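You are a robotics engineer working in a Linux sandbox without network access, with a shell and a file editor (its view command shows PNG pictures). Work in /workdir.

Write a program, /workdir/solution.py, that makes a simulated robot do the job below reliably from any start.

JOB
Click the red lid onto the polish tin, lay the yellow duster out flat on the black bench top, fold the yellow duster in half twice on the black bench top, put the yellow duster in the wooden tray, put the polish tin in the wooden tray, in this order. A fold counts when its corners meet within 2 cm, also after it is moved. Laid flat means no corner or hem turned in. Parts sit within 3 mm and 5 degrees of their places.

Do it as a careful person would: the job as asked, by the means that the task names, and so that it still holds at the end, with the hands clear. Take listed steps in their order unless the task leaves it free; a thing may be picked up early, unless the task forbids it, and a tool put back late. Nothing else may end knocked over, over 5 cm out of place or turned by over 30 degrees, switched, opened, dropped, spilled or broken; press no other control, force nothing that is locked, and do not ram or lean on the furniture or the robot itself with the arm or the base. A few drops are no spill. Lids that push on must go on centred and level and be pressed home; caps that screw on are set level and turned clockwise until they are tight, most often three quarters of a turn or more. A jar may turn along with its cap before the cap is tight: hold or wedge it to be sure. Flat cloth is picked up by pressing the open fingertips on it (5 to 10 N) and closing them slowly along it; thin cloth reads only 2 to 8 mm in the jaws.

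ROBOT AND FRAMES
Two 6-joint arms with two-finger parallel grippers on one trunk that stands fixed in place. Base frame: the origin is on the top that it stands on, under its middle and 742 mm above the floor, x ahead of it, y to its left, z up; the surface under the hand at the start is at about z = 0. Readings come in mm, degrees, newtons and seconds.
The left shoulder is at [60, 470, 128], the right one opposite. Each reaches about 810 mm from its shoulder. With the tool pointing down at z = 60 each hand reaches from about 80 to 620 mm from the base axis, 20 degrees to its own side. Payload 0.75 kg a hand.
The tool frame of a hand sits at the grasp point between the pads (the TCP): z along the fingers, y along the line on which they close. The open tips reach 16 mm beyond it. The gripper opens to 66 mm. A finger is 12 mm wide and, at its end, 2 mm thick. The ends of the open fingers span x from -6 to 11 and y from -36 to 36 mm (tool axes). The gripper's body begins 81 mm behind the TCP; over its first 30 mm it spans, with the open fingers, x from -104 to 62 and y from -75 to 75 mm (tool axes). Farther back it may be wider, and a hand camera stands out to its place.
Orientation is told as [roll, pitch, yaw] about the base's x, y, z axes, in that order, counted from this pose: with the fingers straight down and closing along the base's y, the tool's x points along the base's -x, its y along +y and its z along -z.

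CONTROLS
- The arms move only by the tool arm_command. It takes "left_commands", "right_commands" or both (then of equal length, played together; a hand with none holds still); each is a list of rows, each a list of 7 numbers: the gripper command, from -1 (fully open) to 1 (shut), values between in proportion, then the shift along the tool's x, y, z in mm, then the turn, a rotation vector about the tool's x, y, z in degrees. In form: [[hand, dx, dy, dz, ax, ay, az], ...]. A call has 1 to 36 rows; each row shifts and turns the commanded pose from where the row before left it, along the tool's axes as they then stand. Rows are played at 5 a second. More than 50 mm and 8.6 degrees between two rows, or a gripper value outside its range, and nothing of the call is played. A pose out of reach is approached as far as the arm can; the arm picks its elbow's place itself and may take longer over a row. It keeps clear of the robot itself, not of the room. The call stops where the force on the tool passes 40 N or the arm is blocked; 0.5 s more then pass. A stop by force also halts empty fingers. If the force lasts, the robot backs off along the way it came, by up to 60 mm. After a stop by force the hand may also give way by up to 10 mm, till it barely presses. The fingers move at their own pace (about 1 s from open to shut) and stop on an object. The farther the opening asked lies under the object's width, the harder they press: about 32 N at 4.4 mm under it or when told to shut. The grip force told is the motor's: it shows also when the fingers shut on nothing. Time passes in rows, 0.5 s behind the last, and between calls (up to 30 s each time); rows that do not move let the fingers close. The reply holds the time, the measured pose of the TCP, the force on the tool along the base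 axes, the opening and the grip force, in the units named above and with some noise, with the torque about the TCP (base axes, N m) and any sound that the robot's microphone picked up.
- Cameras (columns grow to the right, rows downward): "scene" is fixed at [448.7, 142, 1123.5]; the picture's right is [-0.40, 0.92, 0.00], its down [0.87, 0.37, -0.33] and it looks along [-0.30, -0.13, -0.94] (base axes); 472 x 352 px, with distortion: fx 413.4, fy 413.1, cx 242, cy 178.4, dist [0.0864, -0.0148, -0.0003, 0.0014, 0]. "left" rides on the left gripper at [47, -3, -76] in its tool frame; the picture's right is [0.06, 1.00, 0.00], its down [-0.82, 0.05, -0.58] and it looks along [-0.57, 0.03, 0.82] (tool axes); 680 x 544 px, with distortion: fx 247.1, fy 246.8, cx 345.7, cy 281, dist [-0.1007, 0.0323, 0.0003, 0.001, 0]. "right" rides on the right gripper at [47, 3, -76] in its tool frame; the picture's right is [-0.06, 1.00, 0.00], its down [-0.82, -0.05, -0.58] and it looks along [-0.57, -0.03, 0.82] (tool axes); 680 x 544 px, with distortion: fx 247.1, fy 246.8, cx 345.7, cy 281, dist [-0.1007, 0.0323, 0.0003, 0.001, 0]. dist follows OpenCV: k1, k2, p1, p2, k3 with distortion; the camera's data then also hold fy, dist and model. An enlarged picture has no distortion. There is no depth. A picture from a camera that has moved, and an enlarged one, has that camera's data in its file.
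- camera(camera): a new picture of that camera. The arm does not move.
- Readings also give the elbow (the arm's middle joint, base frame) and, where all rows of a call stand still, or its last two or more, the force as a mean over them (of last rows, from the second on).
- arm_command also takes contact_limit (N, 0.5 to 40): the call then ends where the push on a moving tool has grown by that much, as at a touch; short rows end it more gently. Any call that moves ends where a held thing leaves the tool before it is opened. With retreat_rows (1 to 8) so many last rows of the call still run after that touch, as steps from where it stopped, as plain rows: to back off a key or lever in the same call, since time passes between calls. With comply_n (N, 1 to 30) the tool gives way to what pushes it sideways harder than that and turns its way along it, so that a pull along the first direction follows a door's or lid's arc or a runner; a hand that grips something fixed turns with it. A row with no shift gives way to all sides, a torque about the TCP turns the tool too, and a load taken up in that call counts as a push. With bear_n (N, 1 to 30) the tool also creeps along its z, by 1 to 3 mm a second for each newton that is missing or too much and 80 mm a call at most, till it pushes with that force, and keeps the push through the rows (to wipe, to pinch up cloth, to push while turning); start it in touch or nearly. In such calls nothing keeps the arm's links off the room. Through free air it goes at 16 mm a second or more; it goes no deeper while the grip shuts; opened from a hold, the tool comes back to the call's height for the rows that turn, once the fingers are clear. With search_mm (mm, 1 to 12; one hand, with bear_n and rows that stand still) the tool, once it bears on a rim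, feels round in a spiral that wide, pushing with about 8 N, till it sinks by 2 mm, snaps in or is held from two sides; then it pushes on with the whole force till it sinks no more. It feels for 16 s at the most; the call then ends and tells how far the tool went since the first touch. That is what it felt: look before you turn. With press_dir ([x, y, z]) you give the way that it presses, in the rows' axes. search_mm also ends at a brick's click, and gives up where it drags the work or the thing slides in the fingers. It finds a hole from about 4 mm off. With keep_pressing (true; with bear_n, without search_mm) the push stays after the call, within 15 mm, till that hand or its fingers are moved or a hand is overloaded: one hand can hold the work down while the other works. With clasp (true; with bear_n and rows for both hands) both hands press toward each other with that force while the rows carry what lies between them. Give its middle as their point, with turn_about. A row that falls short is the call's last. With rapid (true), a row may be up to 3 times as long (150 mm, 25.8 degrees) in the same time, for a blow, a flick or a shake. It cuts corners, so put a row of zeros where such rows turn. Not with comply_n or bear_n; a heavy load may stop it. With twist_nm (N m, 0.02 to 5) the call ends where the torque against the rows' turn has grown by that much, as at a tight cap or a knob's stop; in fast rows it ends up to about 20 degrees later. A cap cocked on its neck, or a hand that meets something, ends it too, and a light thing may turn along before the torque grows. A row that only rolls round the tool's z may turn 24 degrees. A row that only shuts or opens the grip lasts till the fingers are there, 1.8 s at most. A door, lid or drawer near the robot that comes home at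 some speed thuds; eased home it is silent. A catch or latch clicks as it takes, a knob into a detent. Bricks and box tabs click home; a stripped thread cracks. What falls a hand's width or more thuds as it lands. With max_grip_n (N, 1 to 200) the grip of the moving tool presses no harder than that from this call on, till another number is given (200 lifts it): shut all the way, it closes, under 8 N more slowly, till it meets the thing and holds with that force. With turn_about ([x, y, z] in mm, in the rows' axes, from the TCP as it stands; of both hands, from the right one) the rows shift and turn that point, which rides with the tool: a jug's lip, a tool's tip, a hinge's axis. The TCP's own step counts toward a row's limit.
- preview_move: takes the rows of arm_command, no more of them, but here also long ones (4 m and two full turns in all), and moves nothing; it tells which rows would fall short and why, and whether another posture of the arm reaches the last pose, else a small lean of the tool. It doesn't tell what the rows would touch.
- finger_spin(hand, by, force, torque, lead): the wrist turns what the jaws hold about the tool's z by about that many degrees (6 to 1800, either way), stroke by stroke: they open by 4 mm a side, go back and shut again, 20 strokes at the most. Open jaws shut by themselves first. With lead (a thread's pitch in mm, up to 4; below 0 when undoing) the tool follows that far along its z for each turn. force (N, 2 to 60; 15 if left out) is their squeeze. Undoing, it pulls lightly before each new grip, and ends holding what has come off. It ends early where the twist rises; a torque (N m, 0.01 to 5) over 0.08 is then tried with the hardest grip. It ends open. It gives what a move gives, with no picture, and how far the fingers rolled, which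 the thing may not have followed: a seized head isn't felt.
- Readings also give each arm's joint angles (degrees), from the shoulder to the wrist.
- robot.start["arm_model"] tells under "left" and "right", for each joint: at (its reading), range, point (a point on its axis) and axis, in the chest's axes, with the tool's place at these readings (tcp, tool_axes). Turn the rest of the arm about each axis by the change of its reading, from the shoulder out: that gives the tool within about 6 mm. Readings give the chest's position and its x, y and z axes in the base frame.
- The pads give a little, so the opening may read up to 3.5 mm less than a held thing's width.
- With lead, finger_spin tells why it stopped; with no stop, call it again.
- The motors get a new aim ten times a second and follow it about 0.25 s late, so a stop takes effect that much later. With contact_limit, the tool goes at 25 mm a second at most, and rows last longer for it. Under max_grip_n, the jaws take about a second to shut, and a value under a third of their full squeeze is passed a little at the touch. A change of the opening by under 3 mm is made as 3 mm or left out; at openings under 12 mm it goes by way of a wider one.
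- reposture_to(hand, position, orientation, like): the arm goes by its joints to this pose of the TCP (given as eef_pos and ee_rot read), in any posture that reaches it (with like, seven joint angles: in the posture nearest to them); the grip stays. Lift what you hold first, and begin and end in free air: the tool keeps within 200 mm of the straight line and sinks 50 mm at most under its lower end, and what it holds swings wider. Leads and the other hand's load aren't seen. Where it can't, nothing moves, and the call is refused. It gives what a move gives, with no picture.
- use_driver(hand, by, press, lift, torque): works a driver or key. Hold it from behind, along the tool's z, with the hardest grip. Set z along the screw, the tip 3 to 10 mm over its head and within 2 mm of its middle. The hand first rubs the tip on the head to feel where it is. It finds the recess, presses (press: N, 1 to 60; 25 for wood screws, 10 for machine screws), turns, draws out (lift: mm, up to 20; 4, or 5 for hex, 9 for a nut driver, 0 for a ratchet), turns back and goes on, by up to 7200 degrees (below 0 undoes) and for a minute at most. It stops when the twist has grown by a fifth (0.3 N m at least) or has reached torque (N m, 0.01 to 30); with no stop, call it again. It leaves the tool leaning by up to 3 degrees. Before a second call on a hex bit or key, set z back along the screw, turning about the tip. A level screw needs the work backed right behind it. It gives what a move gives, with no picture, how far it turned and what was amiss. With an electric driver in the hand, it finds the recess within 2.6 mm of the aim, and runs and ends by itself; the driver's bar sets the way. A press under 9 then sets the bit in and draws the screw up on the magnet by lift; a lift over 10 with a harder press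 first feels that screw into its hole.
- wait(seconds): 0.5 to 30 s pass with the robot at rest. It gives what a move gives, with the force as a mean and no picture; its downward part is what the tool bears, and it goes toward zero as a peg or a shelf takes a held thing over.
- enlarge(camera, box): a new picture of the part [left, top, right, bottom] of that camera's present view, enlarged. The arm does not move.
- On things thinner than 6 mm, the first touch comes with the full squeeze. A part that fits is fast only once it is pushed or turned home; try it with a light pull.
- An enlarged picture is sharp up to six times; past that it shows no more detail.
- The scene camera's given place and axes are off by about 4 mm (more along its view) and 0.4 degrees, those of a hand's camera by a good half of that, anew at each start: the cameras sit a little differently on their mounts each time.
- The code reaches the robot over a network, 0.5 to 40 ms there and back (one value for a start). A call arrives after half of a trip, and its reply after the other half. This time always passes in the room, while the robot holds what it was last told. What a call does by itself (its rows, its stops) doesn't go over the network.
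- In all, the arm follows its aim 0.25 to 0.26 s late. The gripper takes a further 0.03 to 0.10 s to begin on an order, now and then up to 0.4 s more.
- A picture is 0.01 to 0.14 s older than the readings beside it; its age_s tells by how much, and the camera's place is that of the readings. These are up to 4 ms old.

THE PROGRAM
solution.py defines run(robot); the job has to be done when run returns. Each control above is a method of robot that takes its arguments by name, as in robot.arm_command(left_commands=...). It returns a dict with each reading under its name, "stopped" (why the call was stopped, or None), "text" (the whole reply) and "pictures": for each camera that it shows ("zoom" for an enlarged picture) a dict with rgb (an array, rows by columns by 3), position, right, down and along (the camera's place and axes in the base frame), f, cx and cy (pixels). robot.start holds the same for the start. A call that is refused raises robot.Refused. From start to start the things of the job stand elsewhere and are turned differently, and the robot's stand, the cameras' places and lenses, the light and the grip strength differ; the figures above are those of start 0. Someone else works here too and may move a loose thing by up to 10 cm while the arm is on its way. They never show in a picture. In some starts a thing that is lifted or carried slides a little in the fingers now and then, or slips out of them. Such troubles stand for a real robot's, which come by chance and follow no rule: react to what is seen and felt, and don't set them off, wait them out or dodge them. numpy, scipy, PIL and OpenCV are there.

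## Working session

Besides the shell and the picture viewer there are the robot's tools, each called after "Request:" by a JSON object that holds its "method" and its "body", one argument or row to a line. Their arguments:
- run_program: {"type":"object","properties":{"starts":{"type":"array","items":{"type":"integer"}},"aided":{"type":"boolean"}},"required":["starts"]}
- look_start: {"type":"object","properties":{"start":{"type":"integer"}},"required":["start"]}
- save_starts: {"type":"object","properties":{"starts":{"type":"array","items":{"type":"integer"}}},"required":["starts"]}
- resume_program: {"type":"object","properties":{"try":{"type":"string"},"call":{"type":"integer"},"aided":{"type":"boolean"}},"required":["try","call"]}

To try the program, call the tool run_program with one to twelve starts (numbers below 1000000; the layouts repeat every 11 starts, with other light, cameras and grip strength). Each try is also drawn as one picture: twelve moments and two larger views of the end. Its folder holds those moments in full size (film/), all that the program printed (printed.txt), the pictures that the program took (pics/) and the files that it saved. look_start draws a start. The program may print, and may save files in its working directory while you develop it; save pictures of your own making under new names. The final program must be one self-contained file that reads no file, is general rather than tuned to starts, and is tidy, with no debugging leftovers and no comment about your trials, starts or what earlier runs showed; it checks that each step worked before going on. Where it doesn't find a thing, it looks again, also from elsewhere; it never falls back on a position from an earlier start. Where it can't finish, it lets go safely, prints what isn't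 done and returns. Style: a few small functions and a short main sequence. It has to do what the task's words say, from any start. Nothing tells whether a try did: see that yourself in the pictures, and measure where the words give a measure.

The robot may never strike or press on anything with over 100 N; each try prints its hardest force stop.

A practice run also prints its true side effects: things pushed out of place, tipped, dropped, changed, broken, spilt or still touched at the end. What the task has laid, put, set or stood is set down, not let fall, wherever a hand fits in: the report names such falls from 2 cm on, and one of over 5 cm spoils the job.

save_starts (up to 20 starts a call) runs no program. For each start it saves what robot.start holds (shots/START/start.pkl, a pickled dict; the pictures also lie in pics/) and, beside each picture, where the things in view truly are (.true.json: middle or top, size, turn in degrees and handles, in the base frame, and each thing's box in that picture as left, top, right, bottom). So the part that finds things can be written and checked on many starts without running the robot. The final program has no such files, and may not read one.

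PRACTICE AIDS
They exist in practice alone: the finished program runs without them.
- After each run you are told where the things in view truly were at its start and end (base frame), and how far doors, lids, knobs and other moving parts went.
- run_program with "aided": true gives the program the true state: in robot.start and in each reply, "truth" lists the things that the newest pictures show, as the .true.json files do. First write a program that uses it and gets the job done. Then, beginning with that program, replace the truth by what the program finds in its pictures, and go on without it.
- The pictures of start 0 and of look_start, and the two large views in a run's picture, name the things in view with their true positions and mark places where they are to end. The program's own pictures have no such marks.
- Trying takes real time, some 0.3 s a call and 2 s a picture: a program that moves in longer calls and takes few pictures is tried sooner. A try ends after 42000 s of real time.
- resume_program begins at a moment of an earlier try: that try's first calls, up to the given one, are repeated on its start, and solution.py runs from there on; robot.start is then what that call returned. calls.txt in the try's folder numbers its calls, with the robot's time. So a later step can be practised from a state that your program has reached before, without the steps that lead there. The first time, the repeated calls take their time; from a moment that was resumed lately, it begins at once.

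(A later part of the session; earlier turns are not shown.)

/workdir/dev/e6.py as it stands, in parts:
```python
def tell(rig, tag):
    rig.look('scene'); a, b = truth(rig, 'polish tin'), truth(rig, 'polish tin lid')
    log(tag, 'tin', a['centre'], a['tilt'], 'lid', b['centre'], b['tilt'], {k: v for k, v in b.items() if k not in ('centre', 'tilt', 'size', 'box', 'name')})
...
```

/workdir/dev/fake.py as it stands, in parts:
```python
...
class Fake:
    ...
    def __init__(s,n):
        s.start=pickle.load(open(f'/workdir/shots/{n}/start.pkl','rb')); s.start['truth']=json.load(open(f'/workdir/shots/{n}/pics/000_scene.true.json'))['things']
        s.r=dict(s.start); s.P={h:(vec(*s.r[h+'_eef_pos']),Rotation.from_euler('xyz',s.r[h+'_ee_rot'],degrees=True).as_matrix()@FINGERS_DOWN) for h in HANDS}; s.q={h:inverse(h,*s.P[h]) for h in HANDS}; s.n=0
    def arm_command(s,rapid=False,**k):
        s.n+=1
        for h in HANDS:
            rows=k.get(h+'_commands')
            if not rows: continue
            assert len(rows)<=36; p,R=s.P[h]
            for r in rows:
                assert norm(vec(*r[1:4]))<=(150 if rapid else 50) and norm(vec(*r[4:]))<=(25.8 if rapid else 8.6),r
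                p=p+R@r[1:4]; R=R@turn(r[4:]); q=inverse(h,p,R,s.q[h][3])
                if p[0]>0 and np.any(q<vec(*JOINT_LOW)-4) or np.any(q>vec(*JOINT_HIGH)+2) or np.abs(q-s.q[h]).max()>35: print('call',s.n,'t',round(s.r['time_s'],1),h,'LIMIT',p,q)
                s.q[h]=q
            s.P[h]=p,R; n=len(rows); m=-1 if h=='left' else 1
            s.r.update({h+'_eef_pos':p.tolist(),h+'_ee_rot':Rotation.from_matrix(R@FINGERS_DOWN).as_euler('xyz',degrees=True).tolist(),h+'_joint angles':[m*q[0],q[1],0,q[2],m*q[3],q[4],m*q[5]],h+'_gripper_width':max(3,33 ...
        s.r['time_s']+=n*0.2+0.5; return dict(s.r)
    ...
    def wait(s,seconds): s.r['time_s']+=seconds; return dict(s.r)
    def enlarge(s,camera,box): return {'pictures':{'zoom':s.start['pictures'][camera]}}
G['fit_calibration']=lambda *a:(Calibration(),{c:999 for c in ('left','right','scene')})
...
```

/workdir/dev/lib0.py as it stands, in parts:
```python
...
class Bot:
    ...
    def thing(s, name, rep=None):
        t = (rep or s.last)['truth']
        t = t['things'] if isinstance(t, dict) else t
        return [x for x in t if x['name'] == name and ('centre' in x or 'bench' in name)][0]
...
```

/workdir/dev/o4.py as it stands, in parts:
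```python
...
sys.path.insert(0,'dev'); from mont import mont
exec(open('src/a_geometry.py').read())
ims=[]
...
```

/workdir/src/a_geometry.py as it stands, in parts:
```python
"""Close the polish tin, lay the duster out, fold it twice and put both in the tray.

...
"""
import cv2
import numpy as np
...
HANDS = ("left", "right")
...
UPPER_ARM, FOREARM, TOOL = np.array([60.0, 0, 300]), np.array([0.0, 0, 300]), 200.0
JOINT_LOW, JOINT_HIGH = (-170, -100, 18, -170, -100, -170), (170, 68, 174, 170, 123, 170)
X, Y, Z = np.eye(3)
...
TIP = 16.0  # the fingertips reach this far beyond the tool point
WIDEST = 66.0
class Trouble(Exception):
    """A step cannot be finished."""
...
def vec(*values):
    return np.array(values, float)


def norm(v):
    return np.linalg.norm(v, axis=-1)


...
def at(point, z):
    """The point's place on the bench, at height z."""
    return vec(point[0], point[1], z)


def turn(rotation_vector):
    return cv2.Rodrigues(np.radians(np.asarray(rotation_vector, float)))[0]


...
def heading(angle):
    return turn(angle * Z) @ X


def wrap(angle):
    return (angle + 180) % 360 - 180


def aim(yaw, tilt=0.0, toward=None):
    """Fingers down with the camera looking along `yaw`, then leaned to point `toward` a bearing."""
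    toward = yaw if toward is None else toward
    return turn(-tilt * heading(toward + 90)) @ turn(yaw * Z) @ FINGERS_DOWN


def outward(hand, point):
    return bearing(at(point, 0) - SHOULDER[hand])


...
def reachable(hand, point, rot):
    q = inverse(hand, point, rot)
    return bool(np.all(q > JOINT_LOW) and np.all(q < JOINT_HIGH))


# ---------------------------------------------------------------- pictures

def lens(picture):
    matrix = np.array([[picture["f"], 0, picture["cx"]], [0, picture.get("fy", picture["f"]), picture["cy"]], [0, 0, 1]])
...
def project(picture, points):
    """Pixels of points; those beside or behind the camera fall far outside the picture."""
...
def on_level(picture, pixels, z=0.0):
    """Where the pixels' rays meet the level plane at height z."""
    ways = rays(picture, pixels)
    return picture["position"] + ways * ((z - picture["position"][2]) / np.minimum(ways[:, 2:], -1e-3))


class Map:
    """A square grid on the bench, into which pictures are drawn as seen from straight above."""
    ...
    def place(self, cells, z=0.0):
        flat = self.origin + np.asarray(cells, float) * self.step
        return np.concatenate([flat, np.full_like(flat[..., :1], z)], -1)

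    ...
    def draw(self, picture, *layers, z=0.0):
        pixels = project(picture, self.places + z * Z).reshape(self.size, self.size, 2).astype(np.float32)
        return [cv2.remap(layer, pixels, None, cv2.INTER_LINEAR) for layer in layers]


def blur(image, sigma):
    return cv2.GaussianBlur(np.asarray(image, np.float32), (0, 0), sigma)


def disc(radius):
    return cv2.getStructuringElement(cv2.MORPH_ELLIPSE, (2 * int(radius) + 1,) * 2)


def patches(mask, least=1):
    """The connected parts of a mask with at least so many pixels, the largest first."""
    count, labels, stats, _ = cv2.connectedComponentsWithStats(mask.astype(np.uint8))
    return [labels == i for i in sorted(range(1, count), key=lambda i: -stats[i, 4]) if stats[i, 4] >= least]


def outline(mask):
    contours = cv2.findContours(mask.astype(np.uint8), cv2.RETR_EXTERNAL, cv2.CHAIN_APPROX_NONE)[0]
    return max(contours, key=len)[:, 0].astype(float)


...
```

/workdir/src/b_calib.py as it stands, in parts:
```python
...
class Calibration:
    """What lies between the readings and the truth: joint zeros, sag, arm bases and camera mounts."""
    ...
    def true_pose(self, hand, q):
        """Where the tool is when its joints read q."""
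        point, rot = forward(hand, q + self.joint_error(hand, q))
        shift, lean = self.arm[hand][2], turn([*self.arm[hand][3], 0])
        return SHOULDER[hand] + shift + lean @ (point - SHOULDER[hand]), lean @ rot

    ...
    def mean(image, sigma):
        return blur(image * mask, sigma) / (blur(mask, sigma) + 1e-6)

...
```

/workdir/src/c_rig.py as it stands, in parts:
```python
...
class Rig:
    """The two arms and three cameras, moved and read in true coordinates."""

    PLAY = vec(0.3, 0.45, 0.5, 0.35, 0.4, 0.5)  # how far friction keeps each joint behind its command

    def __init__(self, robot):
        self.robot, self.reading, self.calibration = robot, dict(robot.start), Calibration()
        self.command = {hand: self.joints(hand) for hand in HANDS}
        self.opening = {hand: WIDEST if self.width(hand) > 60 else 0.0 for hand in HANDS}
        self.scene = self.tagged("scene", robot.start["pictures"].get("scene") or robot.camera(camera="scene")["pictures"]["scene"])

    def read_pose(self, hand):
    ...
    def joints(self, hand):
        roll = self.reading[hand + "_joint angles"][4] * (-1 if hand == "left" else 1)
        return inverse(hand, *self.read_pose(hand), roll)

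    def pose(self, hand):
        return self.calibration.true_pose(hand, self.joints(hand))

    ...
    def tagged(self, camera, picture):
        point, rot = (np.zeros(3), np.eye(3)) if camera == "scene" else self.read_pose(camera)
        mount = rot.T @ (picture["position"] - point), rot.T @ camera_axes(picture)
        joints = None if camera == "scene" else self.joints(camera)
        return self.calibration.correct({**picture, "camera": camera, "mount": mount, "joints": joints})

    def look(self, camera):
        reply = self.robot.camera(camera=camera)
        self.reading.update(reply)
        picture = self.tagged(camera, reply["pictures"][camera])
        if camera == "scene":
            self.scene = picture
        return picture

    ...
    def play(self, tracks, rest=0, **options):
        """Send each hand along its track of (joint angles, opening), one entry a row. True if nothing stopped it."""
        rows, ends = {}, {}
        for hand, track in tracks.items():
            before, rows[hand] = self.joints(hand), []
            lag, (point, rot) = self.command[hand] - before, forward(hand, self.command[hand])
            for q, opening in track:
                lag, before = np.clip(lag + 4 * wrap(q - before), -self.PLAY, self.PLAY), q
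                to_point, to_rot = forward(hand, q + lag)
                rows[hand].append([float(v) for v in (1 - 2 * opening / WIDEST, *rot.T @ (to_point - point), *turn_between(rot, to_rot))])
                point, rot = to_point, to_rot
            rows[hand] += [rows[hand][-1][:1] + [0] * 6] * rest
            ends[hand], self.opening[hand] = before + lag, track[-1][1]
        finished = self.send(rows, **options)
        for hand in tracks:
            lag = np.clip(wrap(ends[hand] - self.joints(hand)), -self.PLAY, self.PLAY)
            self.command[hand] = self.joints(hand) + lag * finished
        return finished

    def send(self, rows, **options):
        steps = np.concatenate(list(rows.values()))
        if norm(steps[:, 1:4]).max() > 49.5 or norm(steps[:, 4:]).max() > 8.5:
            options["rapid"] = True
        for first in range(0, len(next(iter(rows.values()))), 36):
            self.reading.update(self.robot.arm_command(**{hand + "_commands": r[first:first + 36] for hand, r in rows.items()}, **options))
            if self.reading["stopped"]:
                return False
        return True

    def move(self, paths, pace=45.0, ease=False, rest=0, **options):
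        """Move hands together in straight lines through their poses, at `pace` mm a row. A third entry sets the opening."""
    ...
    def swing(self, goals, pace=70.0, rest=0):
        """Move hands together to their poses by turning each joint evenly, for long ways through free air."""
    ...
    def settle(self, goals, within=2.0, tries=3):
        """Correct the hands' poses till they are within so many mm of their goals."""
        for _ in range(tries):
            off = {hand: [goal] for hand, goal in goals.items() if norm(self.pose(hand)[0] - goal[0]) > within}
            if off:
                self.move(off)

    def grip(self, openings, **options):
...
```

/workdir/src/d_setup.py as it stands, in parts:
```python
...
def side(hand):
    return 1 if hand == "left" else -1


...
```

View /workdir/v/a.png

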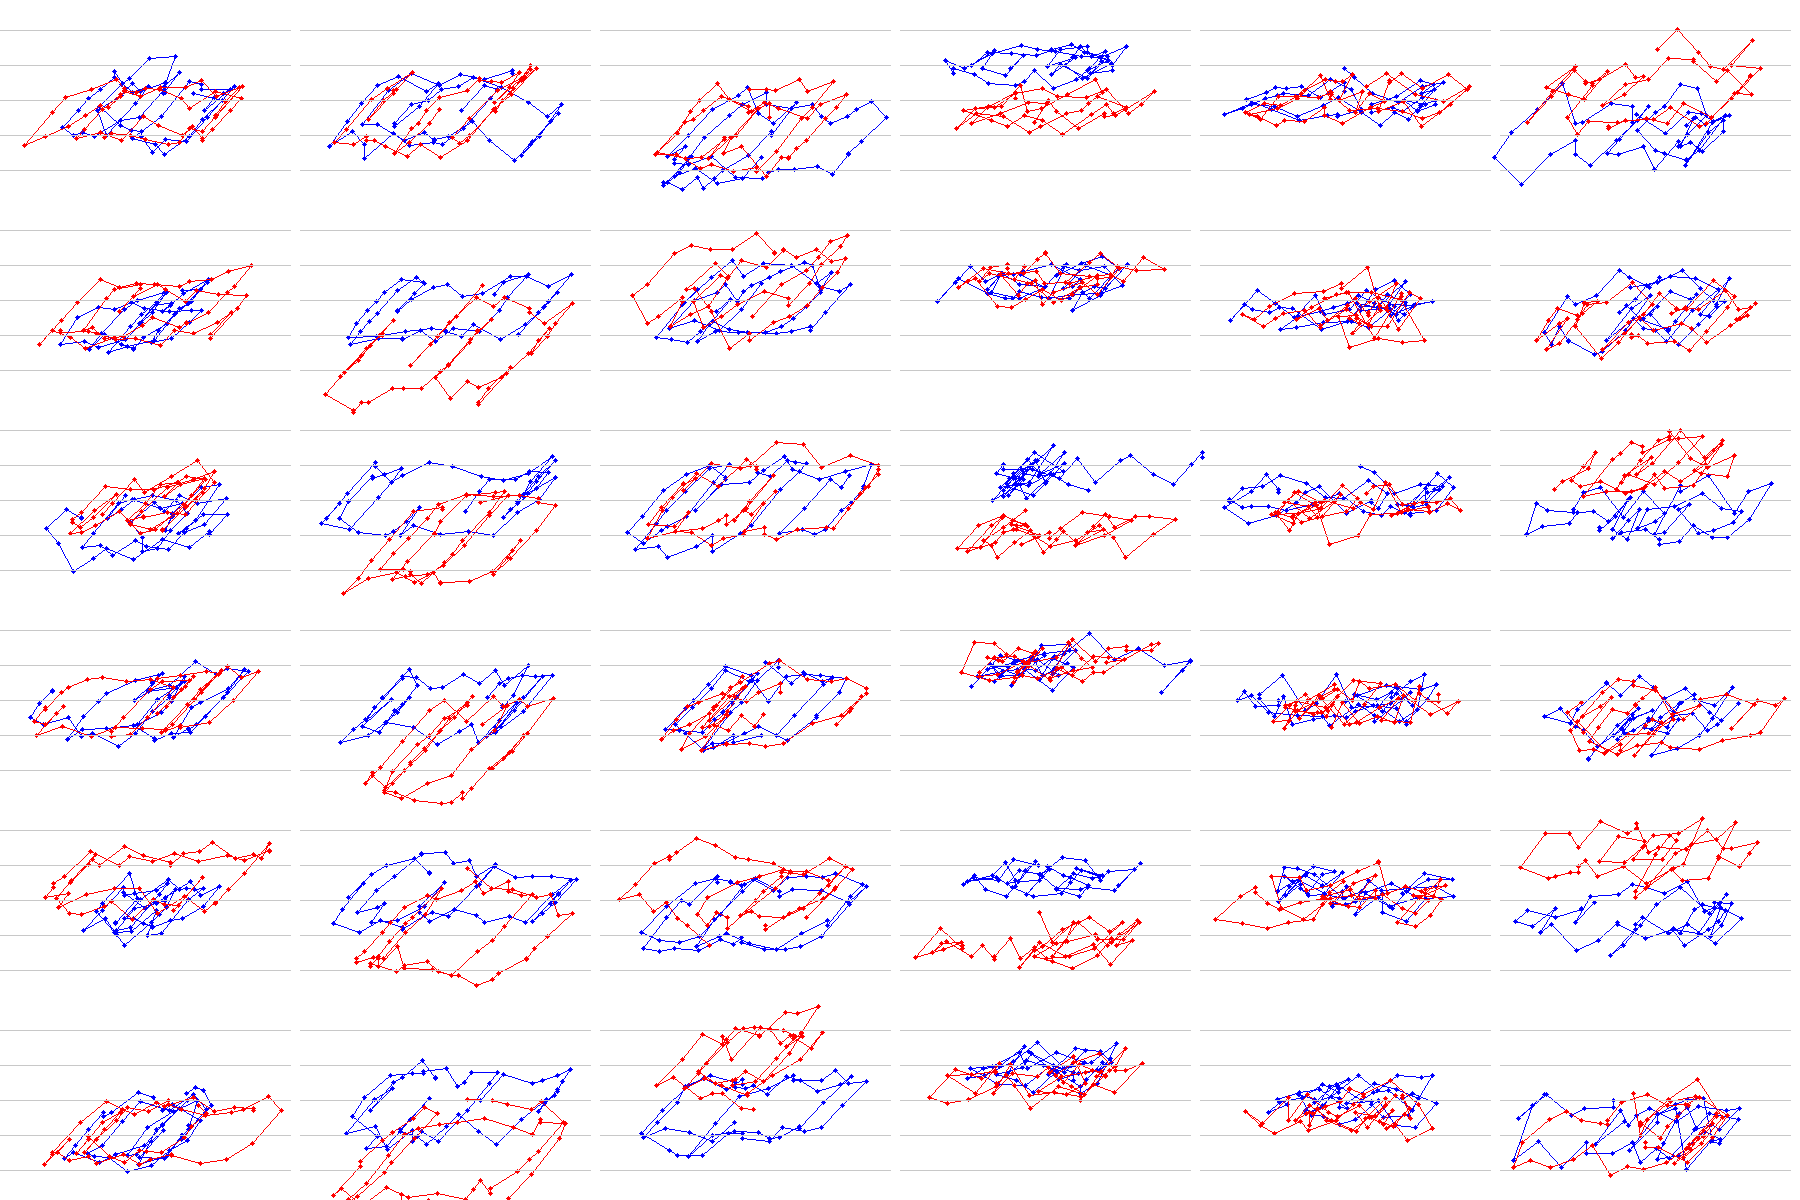

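```bash
cd /workdir && python3 - <<'EOF'
import numpy as np
from scipy.optimize import least_squares
np.set_printoptions(precision=3,suppress=True)
D=[np.load(f'runs/010_start{n}/steps.npy')[p,h] for n in (1,10,16) for h in (0,1) for p in (slice(0,55),slice(55,110))]
def sim(c,P,s):
    lag=0; out=[]
    for d in np.diff(c):
        g=np.linspace(0,abs(d)+1e-9,60); sg=np.sign(d); L=sg*P+(lag-sg*P)*np.exp(-g/s); tot=g+sg*(L-lag)
        dq=np.interp(abs(d),tot,g); lag=sg*P+(lag-sg*P)*np.exp(-dq/s); out.append(sg*dq)
    return np.array(out)
for j in range(6):
    f=lambda x:np.concatenate([(sim(a[:,0,j],*x)-np.diff(a[:,1,j]))[6:] for a in D])
    r=least_squares(f,[.4,.1],bounds=([0,.005],[2,3])); print(j,r.x,'rms',r.fun.std(), 'wait creep',np.std([np.diff(a[:,1,j])[9::11] for a in D]))
EOF
```

```text
0 [0.326 0.029] rms 0.11244454647845468 wait creep 0.04669249943960672
1 [0.461 0.039] rms 0.1160905273453877 wait creep 0.06018347438760303
2 [0.397 0.026] rms 0.12746647754171722 wait creep 0.07824060873658906
3 [0.14  0.037] rms 0.15680186246161643 wait creep 0.04574009082468674
4 [0.108 0.064] rms 0.1798822032553612 wait creep 0.08835155628956413
5 [0.245 0.03 ] rms 0.1838803485035641 wait creep 0.06928690953132516
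```

```bash
cd /workdir && python3 - <<'EOF'
import re
p='src/c_rig.py'; s=open(p).read()
s=s.replace("vec(0.3, 0.45, 0.5, 0.35, 0.4, 0.5)","vec(0.33, 0.46, 0.42, 0.15, 0.12, 0.25)").replace("lag + 4 * wrap","lag + 5 * wrap")
s=s.replace("""        self.command = {hand: self.joints(hand) for hand in HANDS}
""","""        self.command, self.heard = {hand: self.joints(hand) for hand in HANDS}, ""
""")
s=s.replace("""            if self.reading["stopped"]:
                return False""","""            self.heard += " ".join(line for line in self.reading["text"].splitlines() if line.startswith("heard"))
            if self.reading["stopped"]:
                return False""")
s=s.replace('''        """Correct the hands' poses till they are within so many mm of their goals."""
        for _ in range(tries):
            off = {hand: [goal] for hand, goal in goals.items() if norm(self.pose(hand)[0] - goal[0]) > within}
            if off:
                self.move(off)
''','''        """Correct the hands' poses till they are within so many mm of their goals. True if they are."""
        for left in range(tries, -1, -1):
            off = {hand: [goal] for hand, goal in goals.items() if norm(self.pose(hand)[0] - goal[0]) > within}
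            if not off or not left:
                return not off
            self.move(off)

    def bear(self, hand, force, openings):
        """Press along the fingers with this force, for one row per opening."""
        self.send({hand: [[1 - 2 * opening / WIDEST] + [0] * 6 for opening in openings]}, bear_n=force)
        self.command[hand], self.opening[hand] = self.joints(hand), openings[-1]
''')
open(p,'w').write(s)
p='src/a_geometry.py'; s=open(p).read()
s=s.replace("(-170, -100, 18, -170, -100, -170), (170, 68, 174, 170, 123, 170)","(-165, -95, 36, -165, -95, -160), (165, 66, 168, 165, 118, 160)")
s=s.replace('''

# ---------------------------------------------------------------- pictures''','''

def reaching(hand, tip, yaw, toward=None, most=80):
    """The pose with the fingertips at `tip`, leaned toward a bearing no more than the arm needs; None if there is none."""
    for tilt in range(0, most + 1, 2):
        rot = aim(yaw, tilt, outward(hand, tip) if toward is None else toward)
        if reachable(hand, tip - TIP * rot[:, 2], rot):
            return tip - TIP * rot[:, 2], rot
    return None


def trunk_room(point, rot):
    """How far the gripper's body stays from the robot's leaning trunk."""
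    body = point + vec(*[(x, y, z) for x in (-104, -20, 62) for y in (-75, 0, 75) for z in (-81, -130)]) @ rot.T
    return norm(body[:, :2] + np.outer(0.24 * (body[:, 2] - 50), X[:2])).min() - 22


# ---------------------------------------------------------------- pictures''')
open(p,'w').write(s)
p='dev/fake.py'; s=open(p).read()
s=s.replace("s.r=dict(s.start);","s.r=dict(s.start); s.r.update(text='heard: snap',stopped=None);").replace("np.any(q<vec(*JOINT_LOW)-4) or np.any(q>vec(*JOINT_HIGH)+2)","np.any(q<vec(-174,-104,16,-174,-104,-174)) or np.any(q>vec(172,70,174,172,125,172))")
open(p,'w').write(s)
EOF
cat > src/e_find.py <<'EOF'


# ---------------------------------------------------------------- finding things

def coloured(picture, hues, saturations, darkest):
    hue, saturation, value = cv2.split(cv2.cvtColor(blur(picture["rgb"], 0.8) / 255, cv2.COLOR_RGB2HSV))
    return (hues[0] < wrap(hue)) & (wrap(hue) < hues[1]) & (saturations[0] < saturation) & (saturation <= saturations[1]) & (value > darkest)


RED, WAX, YELLOW, WOOD = ((-18, 10), (0.3, 1), 0.1), ((20, 56), (0.33, 1), 0.16), ((26, 60), (0.56, 1), 0.16), ((22, 52), (0.2, 0.62), 0.42)
Round = namedtuple("Round", "name colour radius low top")  # the coloured part, a disc from height `low` to `top`
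LID, TIN = Round("red lid", RED, 28.3, 1, 12.5), Round("polish tin", WAX, 23.3, 34, 35)
CLOSED_TIN = Round("closed tin", RED, 28.3, 27, 38.5)
TRAY = vec(320, 240)


def fit_round(picture, pixels, thing):
    """Middle and radius of the upright disc with this outline, and the share of the outline that fits it."""
    upper, lower = (on_level(picture, pixels, z)[:, :2] for z in (thing.top, thing.low))
    grain = norm(at(upper.mean(0), thing.top) - picture["position"]) / picture["f"]

    def misfit(circle):
        share = np.clip(((circle[:2] - upper) * (lower - upper)).sum(1) / (norm(lower - upper) ** 2 + 1e-9), 0, 1)
        return norm(upper + share[:, None] * (lower - upper) - circle[:2]) - circle[2] + grain / 2

    fit = least_squares(misfit, [*upper.mean(0), thing.radius], loss="cauchy", f_scale=grain)
    return at(fit.x, thing.top), fit.x[2], np.mean(np.abs(fit.fun) < 0.5 + grain)


def find_round(picture, thing, slack=0.16):
    """The middle of the thing's top and its radius, if the picture shows it whole."""
    found = []
    for patch in patches(cv2.morphologyEx(np.uint8(coloured(picture, *thing.colour)), cv2.MORPH_OPEN, disc(1)), 50):
        pixels = outline(patch)
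        spread = np.ptp(on_level(picture, pixels, thing.top), axis=0)[:2] / (2 * thing.radius)
        if 0.6 < spread.min() and spread.max() < 1.6:
            middle, radius, share = fit_round(picture, pixels, thing)
            around = project(picture, [middle + 2 * thing.radius * heading(angle) for angle in range(0, 360, 15)])
            bright = cv2.remap(picture["rgb"].max(2), np.float32(around)[None], None, cv2.INTER_NEAREST)
            if abs(radius / thing.radius - 1) < slack and share > 0.7 and np.median(bright) < 140 and -230 < middle[0] < 560:
                found.append((share, middle, radius))
    return max(found, key=lambda entry: entry[0])[1:] if found else None


def find_tray(picture):
    """The middle of the tray and the bearing of its length."""
    grid = Map((200, 0), 600, 4)
    wood, dark = grid.draw(picture, np.float32(coloured(picture, *WOOD)), np.float32(picture["rgb"].max(2) < 110), z=20)
    offsets = np.abs(np.stack([Map((0, 0), 242, 4).places @ turn(angle * Z) for angle in range(0, 180, 2)])[..., :2]) - TRAY / 2
    best = 0.55, None
    for angle, beyond in zip(range(0, 180, 2), offsets.max(-1)):
        inside, around = np.float32(beyond < 0), np.float32((beyond > 6) & (beyond < 30))
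        score = cv2.filter2D(wood, -1, inside / inside.sum()) * np.sqrt(np.abs(cv2.filter2D(dark, -1, around / around.sum())))
        if score.max() > best[0]:
            best = score.max(), (grid.place(np.unravel_index(score.argmax(), score.shape)[::-1]) + vec(2, 2, 0), angle)
    return best[1]


def search(rig, finder, what):
    """What the finder makes of the first picture that shows it: from the scene camera, then from the hands, moved about."""
    for x, y, yaw in ((None,) * 3, (250, 170, 0), (130, 560, 0), (330, 330, 90), (120, 200, -90)):
        if x is not None:
            rise(rig)
            points = {hand: vec(x, y * side(hand), 260) for hand in HANDS}
            rig.swing({hand: (point, aim(outward(hand, point) + yaw * side(hand)), WIDEST) for hand, point in points.items()}, rest=3)
        for camera in ("scene", *HANDS):
            found = finder(rig.look(camera))
            if found is not None:
                return found
    raise Trouble(f"the {what} is nowhere to be seen")
EOF
sed -i 's/^import cv2$/from collections import namedtuple\n\nimport cv2/' src/a_geometry.py
cat > dev/o5.py <<'EOF'
import sys,glob,pickle,json,time
exec(''.join(open(f).read() for f in sorted(glob.glob('src/[a-e]_*.py'))))
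np.set_printoptions(precision=1,suppress=True,linewidth=200)
for n in range(20):
    s=pickle.load(open(f'shots/{n}/start.pkl','rb')); pic=s['pictures']['scene']; T=json.load(open(f'shots/{n}/pics/000_scene.true.json'))['things']
    out=f'{n:2d} '; t0=time.time()
    for name,th in (('polish tin lid',LID),('polish tin',TIN)):
        t=[x for x in T if x['name']==name]; f=find_round(pic,th)
        out+=f"{name[-3:]} {None if f is None else (f[0][:2]-t[0]['centre'][:2] if t else f[0], round(f[1],1))} "
    t=[x for x in T if x['name']=='wooden tray']; f=find_tray(pic)
    c=(t[0].get('centre') or t[0]['top']) if t else None
    out+=f"tray {f and (f[0][:2]-c[:2], f[1]-t[0]['yaw']%180) if t else f} {time.time()-t0:.1f}s"
    for h in HANDS:
        out+=f" | {h} "+' '.join(str(f and (f[0][:2],round(f[1]))) for f in (find_round(s['pictures'][h],th) for th in (LID,TIN)))
    print(out.replace('np.float64','').replace('array',''))
for n in (1,5,10,12,16,31):
    tin,lid=pickle.load(open(f'runs/009_start{n}/t.pkl','rb')); out=f'{n} '
    for k,c,th in (('tin',tin,TIN),('z_tin',tin,TIN),('lid',lid,LID),('z_lid',lid,LID),('lid2',lid,LID),('lid3',lid,LID)):
        pic=pickle.load(open(f'runs/009_start{n}/k_{k}.pkl','rb')); f=find_round(pic,th); out+=f"{k} {f and ((f[0]-c)[:2],round(f[1],1))} "
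        if k=='lid3' and f:
            cal=Calibration(pickle.load(open(sorted(glob.glob(f'runs/00[78]_start{n}/cal.pkl'))[-1],'rb'))[1]); p,R=cal.true_pose('right',pic['joints']); out+=f'in tool {R.T@(f[0]-p)}'
    print(out.replace('np.float64','').replace('array',''))
EOF
python3 dev/o5.py
```

```text
 0 lid (([-1.1, -4.9]), (32.5)) tin None tray (([0., 2.]), -90.0) 0.8s | left None None | right (([ 344.3, -373.3]), 30) (([ 277.9, -260.4]), 25)
 1 lid (([  5.2, -12.5]), (31.9)) tin (([  4.6, -11.4]), (23.2)) tray (([  1., -10.]), -91.0) 0.8s | left None (([ 312.8, -323.7]), 25) | right (([ 242.6, -442.4]), 30) None
 2 lid (([ 5.6, -1.3]), (31.7)) tin (([ 6.1, -1.4]), (21.8)) tray (([7., 1.]), 90.0) 0.8s | left (([ 285.3, -239.5]), 30) (([ 292.8, -133.8]), 24) | right (([ 289.1, -252.6]), 28) (([ 298. , -155.2]), 22)
 3 lid None tin None tray (([-4., -5.]), -91.0) 0.8s | left None None | right (([ 333.7, -518.5]), 32) (([ 287.8, -274.4]), 21)
 4 lid None tin (([-3.7, -4.2]), (26.2)) tray (([-3.,  3.]), 89.0) 0.8s | left None None | right (([ 215.3, -533. ]), 31) None
 5 lid None tin None tray (([2., 0.]), -91.0) 0.8s | left None None | right (([ 291.1, -394.4]), 31) (([ 362.8, -555.7]), 27)
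 6 lid None tin None tray (([-3.,  2.]), -89.0) 0.8s | left None None | right (([ 298.8, -312.3]), 30) (([ 254.3, -182.3]), 25)
 7 lid None tin (([ 9.3, -0.1]), (24.3)) tray (([ 7., -2.]), 91.0) 0.8s | left None None | right None None
 8 lid None tin None tray (([-2.,  5.]), -89.0) 0.8s | left None None | right (([ 316.4, -173.7]), 29) (([ 340.5, -375.9]), 24)
 9 lid None tin (([-1.9,  0.3]), (24.7)) tray (([-4.,  0.]), -90.0) 0.8s | left None (([ 304.1, -302.1]), 25) | right (([ 288.9, -413.4]), 31) (([ 303.8, -292.9]), 23)
10 lid None tin (([ 3.7, 13.1]), (22.6)) tray (([ 1., 15.]), -89.0) 0.8s | left None None | right (([ 259.4, -500.4]), 31) (([ 352.9, -262.4]), 23)
11 lid None tin (([-6.2,  9.7]), (24.1)) tray (([-4., 14.]), -90.0) 0.8s | left None None | right (([ 335.3, -369.8]), 30) (([ 267.4, -259.7]), 23)
12 lid None tin None tray (([-7., -2.]), -91.0) 0.8s | left None None | right (([ 238.3, -447.1]), 31) (([ 313.9, -302.4]), 23)
13 lid None tin (([2.5, 4.1]), (22.5)) tray (([3., 9.]), 90.0) 0.8s | left None None | right (([ 287. , -249.9]), 31) (([ 298.3, -146.8]), 23)
14 lid None tin (([-4.3, -1.6]), (26.8)) tray (([ 0., -1.]), -91.0) 0.8s | left None None | right (([ 318.4, -515.9]), 31) (([ 282.7, -274.9]), 21)
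15 lid None tin None tray (([-3., -5.]), 91.0) 0.8s | left None None | right (([ 216. , -529.5]), 31) (([ 319. , -200.8]), 23)
16 lid None tin None tray (([ 2., 13.]), -89.0) 0.8s | left None None | right (([ 281.3, -399.7]), 29) (([ 350.3, -557.4]), 25)
17 lid None tin None tray (([5., 2.]), -89.0) 0.8s | left None None | right (([ 283.3, -313.6]), 31) (([ 238.8, -189.1]), 24)
18 lid None tin (([-7.9, -3.8]), (25.5)) tray (([-9., -6.]), 91.0) 0.8s | left None None | right None None
19 lid (([2.3, 1.7]), (32.2)) tin (([2.3, 0.7]), (24.9)) tray (([2., 5.]), -91.0) 0.9s | left None None | right (([ 317.9, -175.3]), 30) (([ 342.8, -376.5]), 23)
1 tin (([-3. , -5.2]), (24.2)) z_tin None lid (([-2.7, -5.2]), (28.7)) z_lid None lid2 (([-1.7, -6.2]), (28.5)) lid3 None 
5 tin (([-0.2, 60.8]), (23.8)) z_tin (([-1.1,  2.8]), (24.2)) lid (([0.5, 4.1]), (29.0)) z_lid (([-0.7,  3.5]), (29.2)) lid2 (([2.3, 3.7]), (28.3)) lid3 (([ 4. , -0.5]), (28.2)) in tool [-1.9 -0.2  8.5]
10 tin (([4.9, 4.1]), (23.6)) z_tin (([5. , 3.6]), (23.9)) lid (([6.4, 4.1]), (28.7)) z_lid (([5.7, 3.9]), (29.0)) lid2 (([7.1, 4.1]), (27.8)) lid3 (([ 5.4, -1.1]), (27.8)) in tool [-7.2  0.1  8.7]
12 tin (([-5. , -6.2]), (24.2)) z_tin None lid (([-3.1, -5.7]), (29.0)) z_lid None lid2 (([-3.1, -3.8]), (28.5)) lid3 (([-2.5, -1.6]), (28.3)) in tool [ 6.3 -0.5  9.3]
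16 tin (([-0.7,  3.1]), (23.6)) z_tin (([-0.2,  2.6]), (24.1)) lid (([0.4, 4.9]), (28.9)) z_lid None lid2 (([1.9, 3.9]), (28.3)) lid3 (([ 3.5, -0.7]), (28.1)) in tool [-2.2 -0.8  8.1]
31 tin (([ 0.6, -0.5]), (23.7)) z_tin None lid (([2.4, 0.2]), (28.8)) z_lid (([2. , 0.2]), (29.1)) lid2 (([3., 0.]), (28.0)) lid3 (([3.3, 0.1]), (27.9)) in tool [-3.4 -0.4  7.6]
```

```bash
cd /workdir && python3 - <<'EOF'
p='src/e_find.py'; s=open(p).read()
old=s[s.index("def coloured"):s.index("RED, WAX")]
new='''def coloured(picture, hues, saturations, darkest):
    """Mask of a colour, ending where the colour has faded by half."""
    hue, saturation, value = cv2.split(cv2.cvtColor(blur(picture["rgb"], 0.8) / 255, cv2.COLOR_RGB2HSV))
    mask = (hues[0] < wrap(hue)) & (wrap(hue) < hues[1]) & (saturations[0] < saturation) & (saturation <= saturations[1]) & (value > darkest)
    strength = saturation * value * mask
    inner = cv2.erode(np.uint8(mask), disc(2)) > 0
    return inner | (strength > 0.5 * cv2.dilate(strength, disc(2)))


'''
s=s.replace(old,new).replace("abs(radius / thing.radius - 1) < slack","abs(radius / thing.radius - 1) < slack").replace("slack=0.16","slack=0.18")
open(p,'w').write(s)
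EOF
python3 dev/o5.py | cut -c1-250
```

```text
 0 lid (([-0.7, -5.8]), (28.5)) tin None tray (([0., 2.]), -90.0) 0.8s | left None None | right (([ 344.8, -373.2]), 28) (([ 277.9, -260.5]), 25)
 1 lid (([  5.5, -12.7]), (28.0)) tin (([  4.4, -11.3]), (23.1)) tray (([  1., -10.]), -91.0) 0.8s | left None (([ 312.4, -324.2]), 24) | right (([ 242.8, -442.2]), 28) None
 2 lid (([ 6.4, -0.6]), (28.0)) tin (([ 6.1, -1.4]), (21.8)) tray (([7., 1.]), 90.0) 0.8s | left (([ 284.5, -238.6]), 29) (([ 292.7, -133.4]), 24) | right (([ 289.1, -252.4]), 27) (([ 298. , -155.5]), 22)
 3 lid (([ -8.7, -10.4]), (28.6)) tin None tray (([-4., -5.]), -91.0) 0.8s | left None None | right (([ 333.9, -518.1]), 30) (([ 287.8, -274.4]), 21)
 4 lid None tin (([-2.3, -3.6]), (24.3)) tray (([-3.,  3.]), 89.0) 0.8s | left None None | right (([ 215.1, -533. ]), 29) None
 5 lid (([2.5, 1.3]), (28.3)) tin (([3.4, 3.4]), (23.9)) tray (([2., 0.]), -91.0) 0.8s | left None None | right (([ 291.4, -393.8]), 29) (([ 363.3, -555.1]), 25)
 6 lid (([-5.5,  7.7]), (27.6)) tin None tray (([-3.,  2.]), -89.0) 0.8s | left None None | right (([ 299.3, -311.7]), 29) (([ 254.3, -182.4]), 25)
 7 lid (([ 8.1, -0.1]), (29.3)) tin (([ 8.5, -0.3]), (23.7)) tray (([ 7., -2.]), 91.0) 0.8s | left None None | right None None
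 8 lid (([-0.9,  3.1]), (29.6)) tin (([-1.7,  2.7]), (25.0)) tray (([-2.,  5.]), -89.0) 0.8s | left None None | right (([ 316.3, -173.6]), 28) (([ 340.7, -375.8]), 24)
 9 lid (([0.6, 2.7]), (28.5)) tin (([-1.2,  1.7]), (23.8)) tray (([-4.,  0.]), -90.0) 0.8s | left None (([ 304.2, -302.4]), 24) | right (([ 289.3, -412.8]), 29) (([ 303.8, -292.9]), 23)
10 lid (([ 4.5, 15.1]), (28.2)) tin (([ 3.5, 13.2]), (22.4)) tray (([ 1., 15.]), -91.0) 0.8s | left None None | right (([ 259. , -500.9]), 29) (([ 352.9, -262.4]), 23)
11 lid (([-7.2, 10. ]), (28.3)) tin (([-6.7,  9.8]), (23.5)) tray (([-4., 14.]), -90.0) 0.8s | left None None | right (([ 335.7, -369.6]), 28) (([ 267.4, -259.7]), 23)
12 lid (([-6.6, -7.5]), (28.5)) tin (([-8.8, -5.2]), (24.3)) tray (([-7., -2.]), -91.0) 0.8s | left None None | right (([ 238.2, -447.1]), 28) (([ 313.9, -302.4]), 23)
13 lid (([2.6, 3.1]), (28.9)) tin (([2.5, 4.1]), (22.5)) tray (([3., 9.]), 90.0) 0.8s | left None None | right (([ 287.4, -249.3]), 29) (([ 298.3, -146.9]), 23)
14 lid (([-1.5, -3.5]), (26.9)) tin (([-2.3, -2.2]), (23.2)) tray (([ 0., -1.]), -91.0) 0.8s | left None None | right (([ 318.8, -515.4]), 29) (([ 282.7, -275. ]), 20)
15 lid (([ 5. , -8.2]), (28.6)) tin (([ 1.3, -4.4]), (24.6)) tray (([-3., -5.]), 91.0) 0.8s | left None None | right (([ 215.8, -529.7]), 29) (([ 319. , -200.8]), 23)
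16 lid (([1.3, 6.5]), (28.6)) tin (([0.1, 6.7]), (24.1)) tray (([ 2., 13.]), -89.0) 0.8s | left None None | right (([ 280.9, -399.9]), 28) (([ 350.5, -557.3]), 25)
17 lid (([7.5, 3.7]), (28.5)) tin None tray (([5., 2.]), -89.0) 0.8s | left None None | right (([ 284.2, -313.2]), 30) (([ 238.7, -189.2]), 24)
18 lid (([-9.4, -4.2]), (29.0)) tin (([-10. ,  -3.8]), (23.9)) tray (([-9., -6.]), 91.0) 0.8s | left None None | right None None
19 lid (([3.4, 2.7]), (28.9)) tin (([2.4, 1.4]), (24.1)) tray (([2., 5.]), -91.0) 0.8s | left None None | right (([ 318. , -175.2]), 28) (([ 342.8, -376.5]), 23)
1 tin (([-3. , -5.2]), (24.1)) z_tin None lid (([-3. , -5.2]), (28.0)) z_lid None lid2 (([-2.2, -6.1]), (28.1)) lid3 None 
5 tin (([-0.2, 60.8]), (23.8)) z_tin (([-1. ,  2.8]), (24.2)) lid (([0.2, 4.2]), (28.2)) z_lid (([-0.8,  3.7]), (28.4)) lid2 (([1.6, 3.7]), (27.9)) lid3 (([ 3.2, -0.6]), (27.9)) in tool [-1.1 -0.   8.5]
10 tin (([4.8, 4.1]), (23.6)) z_tin (([5. , 3.5]), (23.8)) lid (([5.9, 4.2]), (28.0)) z_lid (([5.4, 4. ]), (28.3)) lid2 (([6.2, 4.5]), (27.7)) lid3 (([ 4.6, -0.8]), (27.5)) in tool [-6.3  0.2  8.7]
12 tin (([-5. , -6.2]), (24.1)) z_tin None lid (([-3.5, -5.7]), (28.3)) z_lid None lid2 (([-3.7, -3.6]), (28.1)) lid3 (([-3.3, -1.3]), (28.1)) in tool [ 7.2 -0.2  9.3]
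16 tin (([-0.8,  3.1]), (23.5)) z_tin (([-0.2,  2.6]), (24.1)) lid (([-0. ,  4.9]), (28.3)) z_lid None lid2 (([1.3, 3.8]), (27.9)) lid3 (([ 2.9, -0.9]), (27.8)) in tool [-1.5 -0.7  8.1]
31 tin (([ 0.6, -0.5]), (23.7)) z_tin None lid (([1.8, 0.2]), (28.2)) z_lid (([1.8, 0.3]), (28.4)) lid2 (([2.2, 0. ]), (27.6)) lid3 (([ 2.7, -0. ]), (27.5)) in tool [-2.8 -0.4  7.6]
```

```bash
cd /workdir && python3 - <<'EOF'
import pickle,json,numpy as np
np.set_printoptions(precision=0,suppress=True)
for n in range(20):
    s=pickle.load(open(f'shots/{n}/start.pkl','rb')); T=json.load(open(f'shots/{n}/pics/000_scene.true.json'))['things']
    g=lambda name:[ (x.get('centre') or x['top'])[:2] for x in T if x['name']==name][:1]
    print(n,np.array(s['pictures']['scene']['position']),round(s['pictures']['scene']['f']),g('black bench top'),g('wooden tray'),g('yellow duster'),g('polish tin'),g('polish tin lid'),np.array(s['left_eef_pos']),np.array(s['right_eef_pos']))
EOF
```

```text
0 [ 449.  142. 1124.] 413 [[90.0, -100.0]] [[218.0, 224.0]] [[-152.0, -170.0]] [[277.0, -281.0]] [[351.0, -390.0]] [395. 471. 237.] [ 324. -348.  244.]
1 [-104. -296. 1082.] 414 [[90.0, 0.0]] [[145.0, 232.0]] [[-141.0, -60.0]] [[333.0, -314.0]] [[255.0, -461.0]] [288.  -5. 218.] [ 273. -408.  294.]
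2 [-114. -200.  999.] 381 [[90.0, 0.0]] [[203.0, 213.0]] [[-142.0, -60.0]] [[290.0, -128.0]] [[280.0, -232.0]] [288.  10. 217.] [ 349. -347.  247.]
3 [-127.  320. 1122.] 363 [[90.0, -100.0]] [[78.0, 219.0]] [[-170.0, -111.0]] [[287.0, -219.0]] [[325.0, -465.0]] [396. 470. 283.] [ 267. -403.  290.]
4 [ 384.   84. 1177.] 440 [[90.0, -100.0]] [[213.0, 179.0]] [[-140.0, -101.0]] [[314.0, -193.0]] [[216.0, -525.0]] [395. 469. 246.] [ 292. -411.  253.]
5 [ 341.  310. 1519.] 469 [[90.0, -100.0]] [[188.0, 238.0]] [[-134.0, -170.0]] [[343.0, -540.0]] [[269.0, -383.0]] [394. 469. 202.] [ 300. -400.  316.]
6 [-120.  284. 1137.] 388 [[90.0, -100.0]] [[73.0, 220.0]] [[-196.0, -110.0]] [[251.0, -212.0]] [[300.0, -333.0]] [396. 469. 262.] [ 271. -425.  270.]
7 [  98.  172. 1073.] 376 [[260.0, -50.0]] [[235.0, -248.0]] [[487.0, 30.0]] [[100.0, 133.0]] [[64.0, 254.0]] [269. 322. 347.] [348. -42. 218.]
8 [ 136.  -84. 1158.] 283 [[90.0, 0.0]] [[132.0, 213.0]] [[-141.0, -80.0]] [[337.0, -382.0]] [[313.0, -189.0]] [396. 470. 254.] [ 378. -397.  261.]
9 [ 323.  -71. 1464.] 469 [[90.0, 0.0]] [[206.0, 222.0]] [[-132.0, -77.0]] [[309.0, -303.0]] [[295.0, -422.0]] [288.  -7. 218.] [ 303. -437.  320.]
10 [  14.  -88. 1228.] 366 [[90.0, -100.0]] [[189.0, 247.0]] [[-189.0, -143.0]] [[343.0, -267.0]] [[268.0, -511.0]] [396. 469. 284.] [ 352. -474.  291.]
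11 [-116. -195. 1143.] 361 [[90.0, -100.0]] [[218.0, 224.0]] [[-152.0, -170.0]] [[277.0, -281.0]] [[351.0, -390.0]] [394. 471. 202.] [ 287. -305.  350.]
12 [  26.   59. 1178.] 355 [[90.0, 0.0]] [[145.0, 232.0]] [[-141.0, -60.0]] [[333.0, -314.0]] [[254.0, -461.0]] [394. 472. 202.] [ 286. -306.  307.]
13 [ -61.  -45. 1121.] 420 [[90.0, 0.0]] [[203.0, 213.0]] [[-142.0, -60.0]] [[290.0, -128.0]] [[280.0, -231.0]] [394. 470. 202.] [ 307. -320.  350.]
14 [-120.  272. 1140.] 332 [[90.0, -100.0]] [[78.0, 219.0]] [[-170.0, -111.0]] [[287.0, -219.0]] [[325.0, -465.0]] [394. 471. 202.] [ 314. -426.  343.]
15 [ 206.  252. 1169.] 431 [[90.0, -100.0]] [[213.0, 179.0]] [[-140.0, -101.0]] [[315.0, -193.0]] [[216.0, -525.0]] [394. 469. 202.] [ 329. -412.  312.]
16 [  64.   21. 1227.] 330 [[90.0, -100.0]] [[188.0, 237.0]] [[-135.0, -170.0]] [[343.0, -540.0]] [[269.0, -383.0]] [396. 469. 271.] [ 402. -438.  277.]
17 [ 194.  533. 1433.] 469 [[90.0, -100.0]] [[73.0, 220.0]] [[-196.0, -110.0]] [[251.0, -212.0]] [[300.0, -333.0]] [394. 469. 202.] [ 284. -339.  336.]
18 [ -95.  220. 1394.] 469 [[260.0, -50.0]] [[235.0, -248.0]] [[487.0, 30.0]] [[100.0, 133.0]] [[64.0, 254.0]] [316. 275. 292.] [285. -33. 258.]
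19 [  87. -174. 1156.] 390 [[90.0, 0.0]] [[132.0, 213.0]] [[-141.0, -80.0]] [[338.0, -382.0]] [[314.0, -189.0]] [394. 470. 202.] [ 358. -460.  314.]
```

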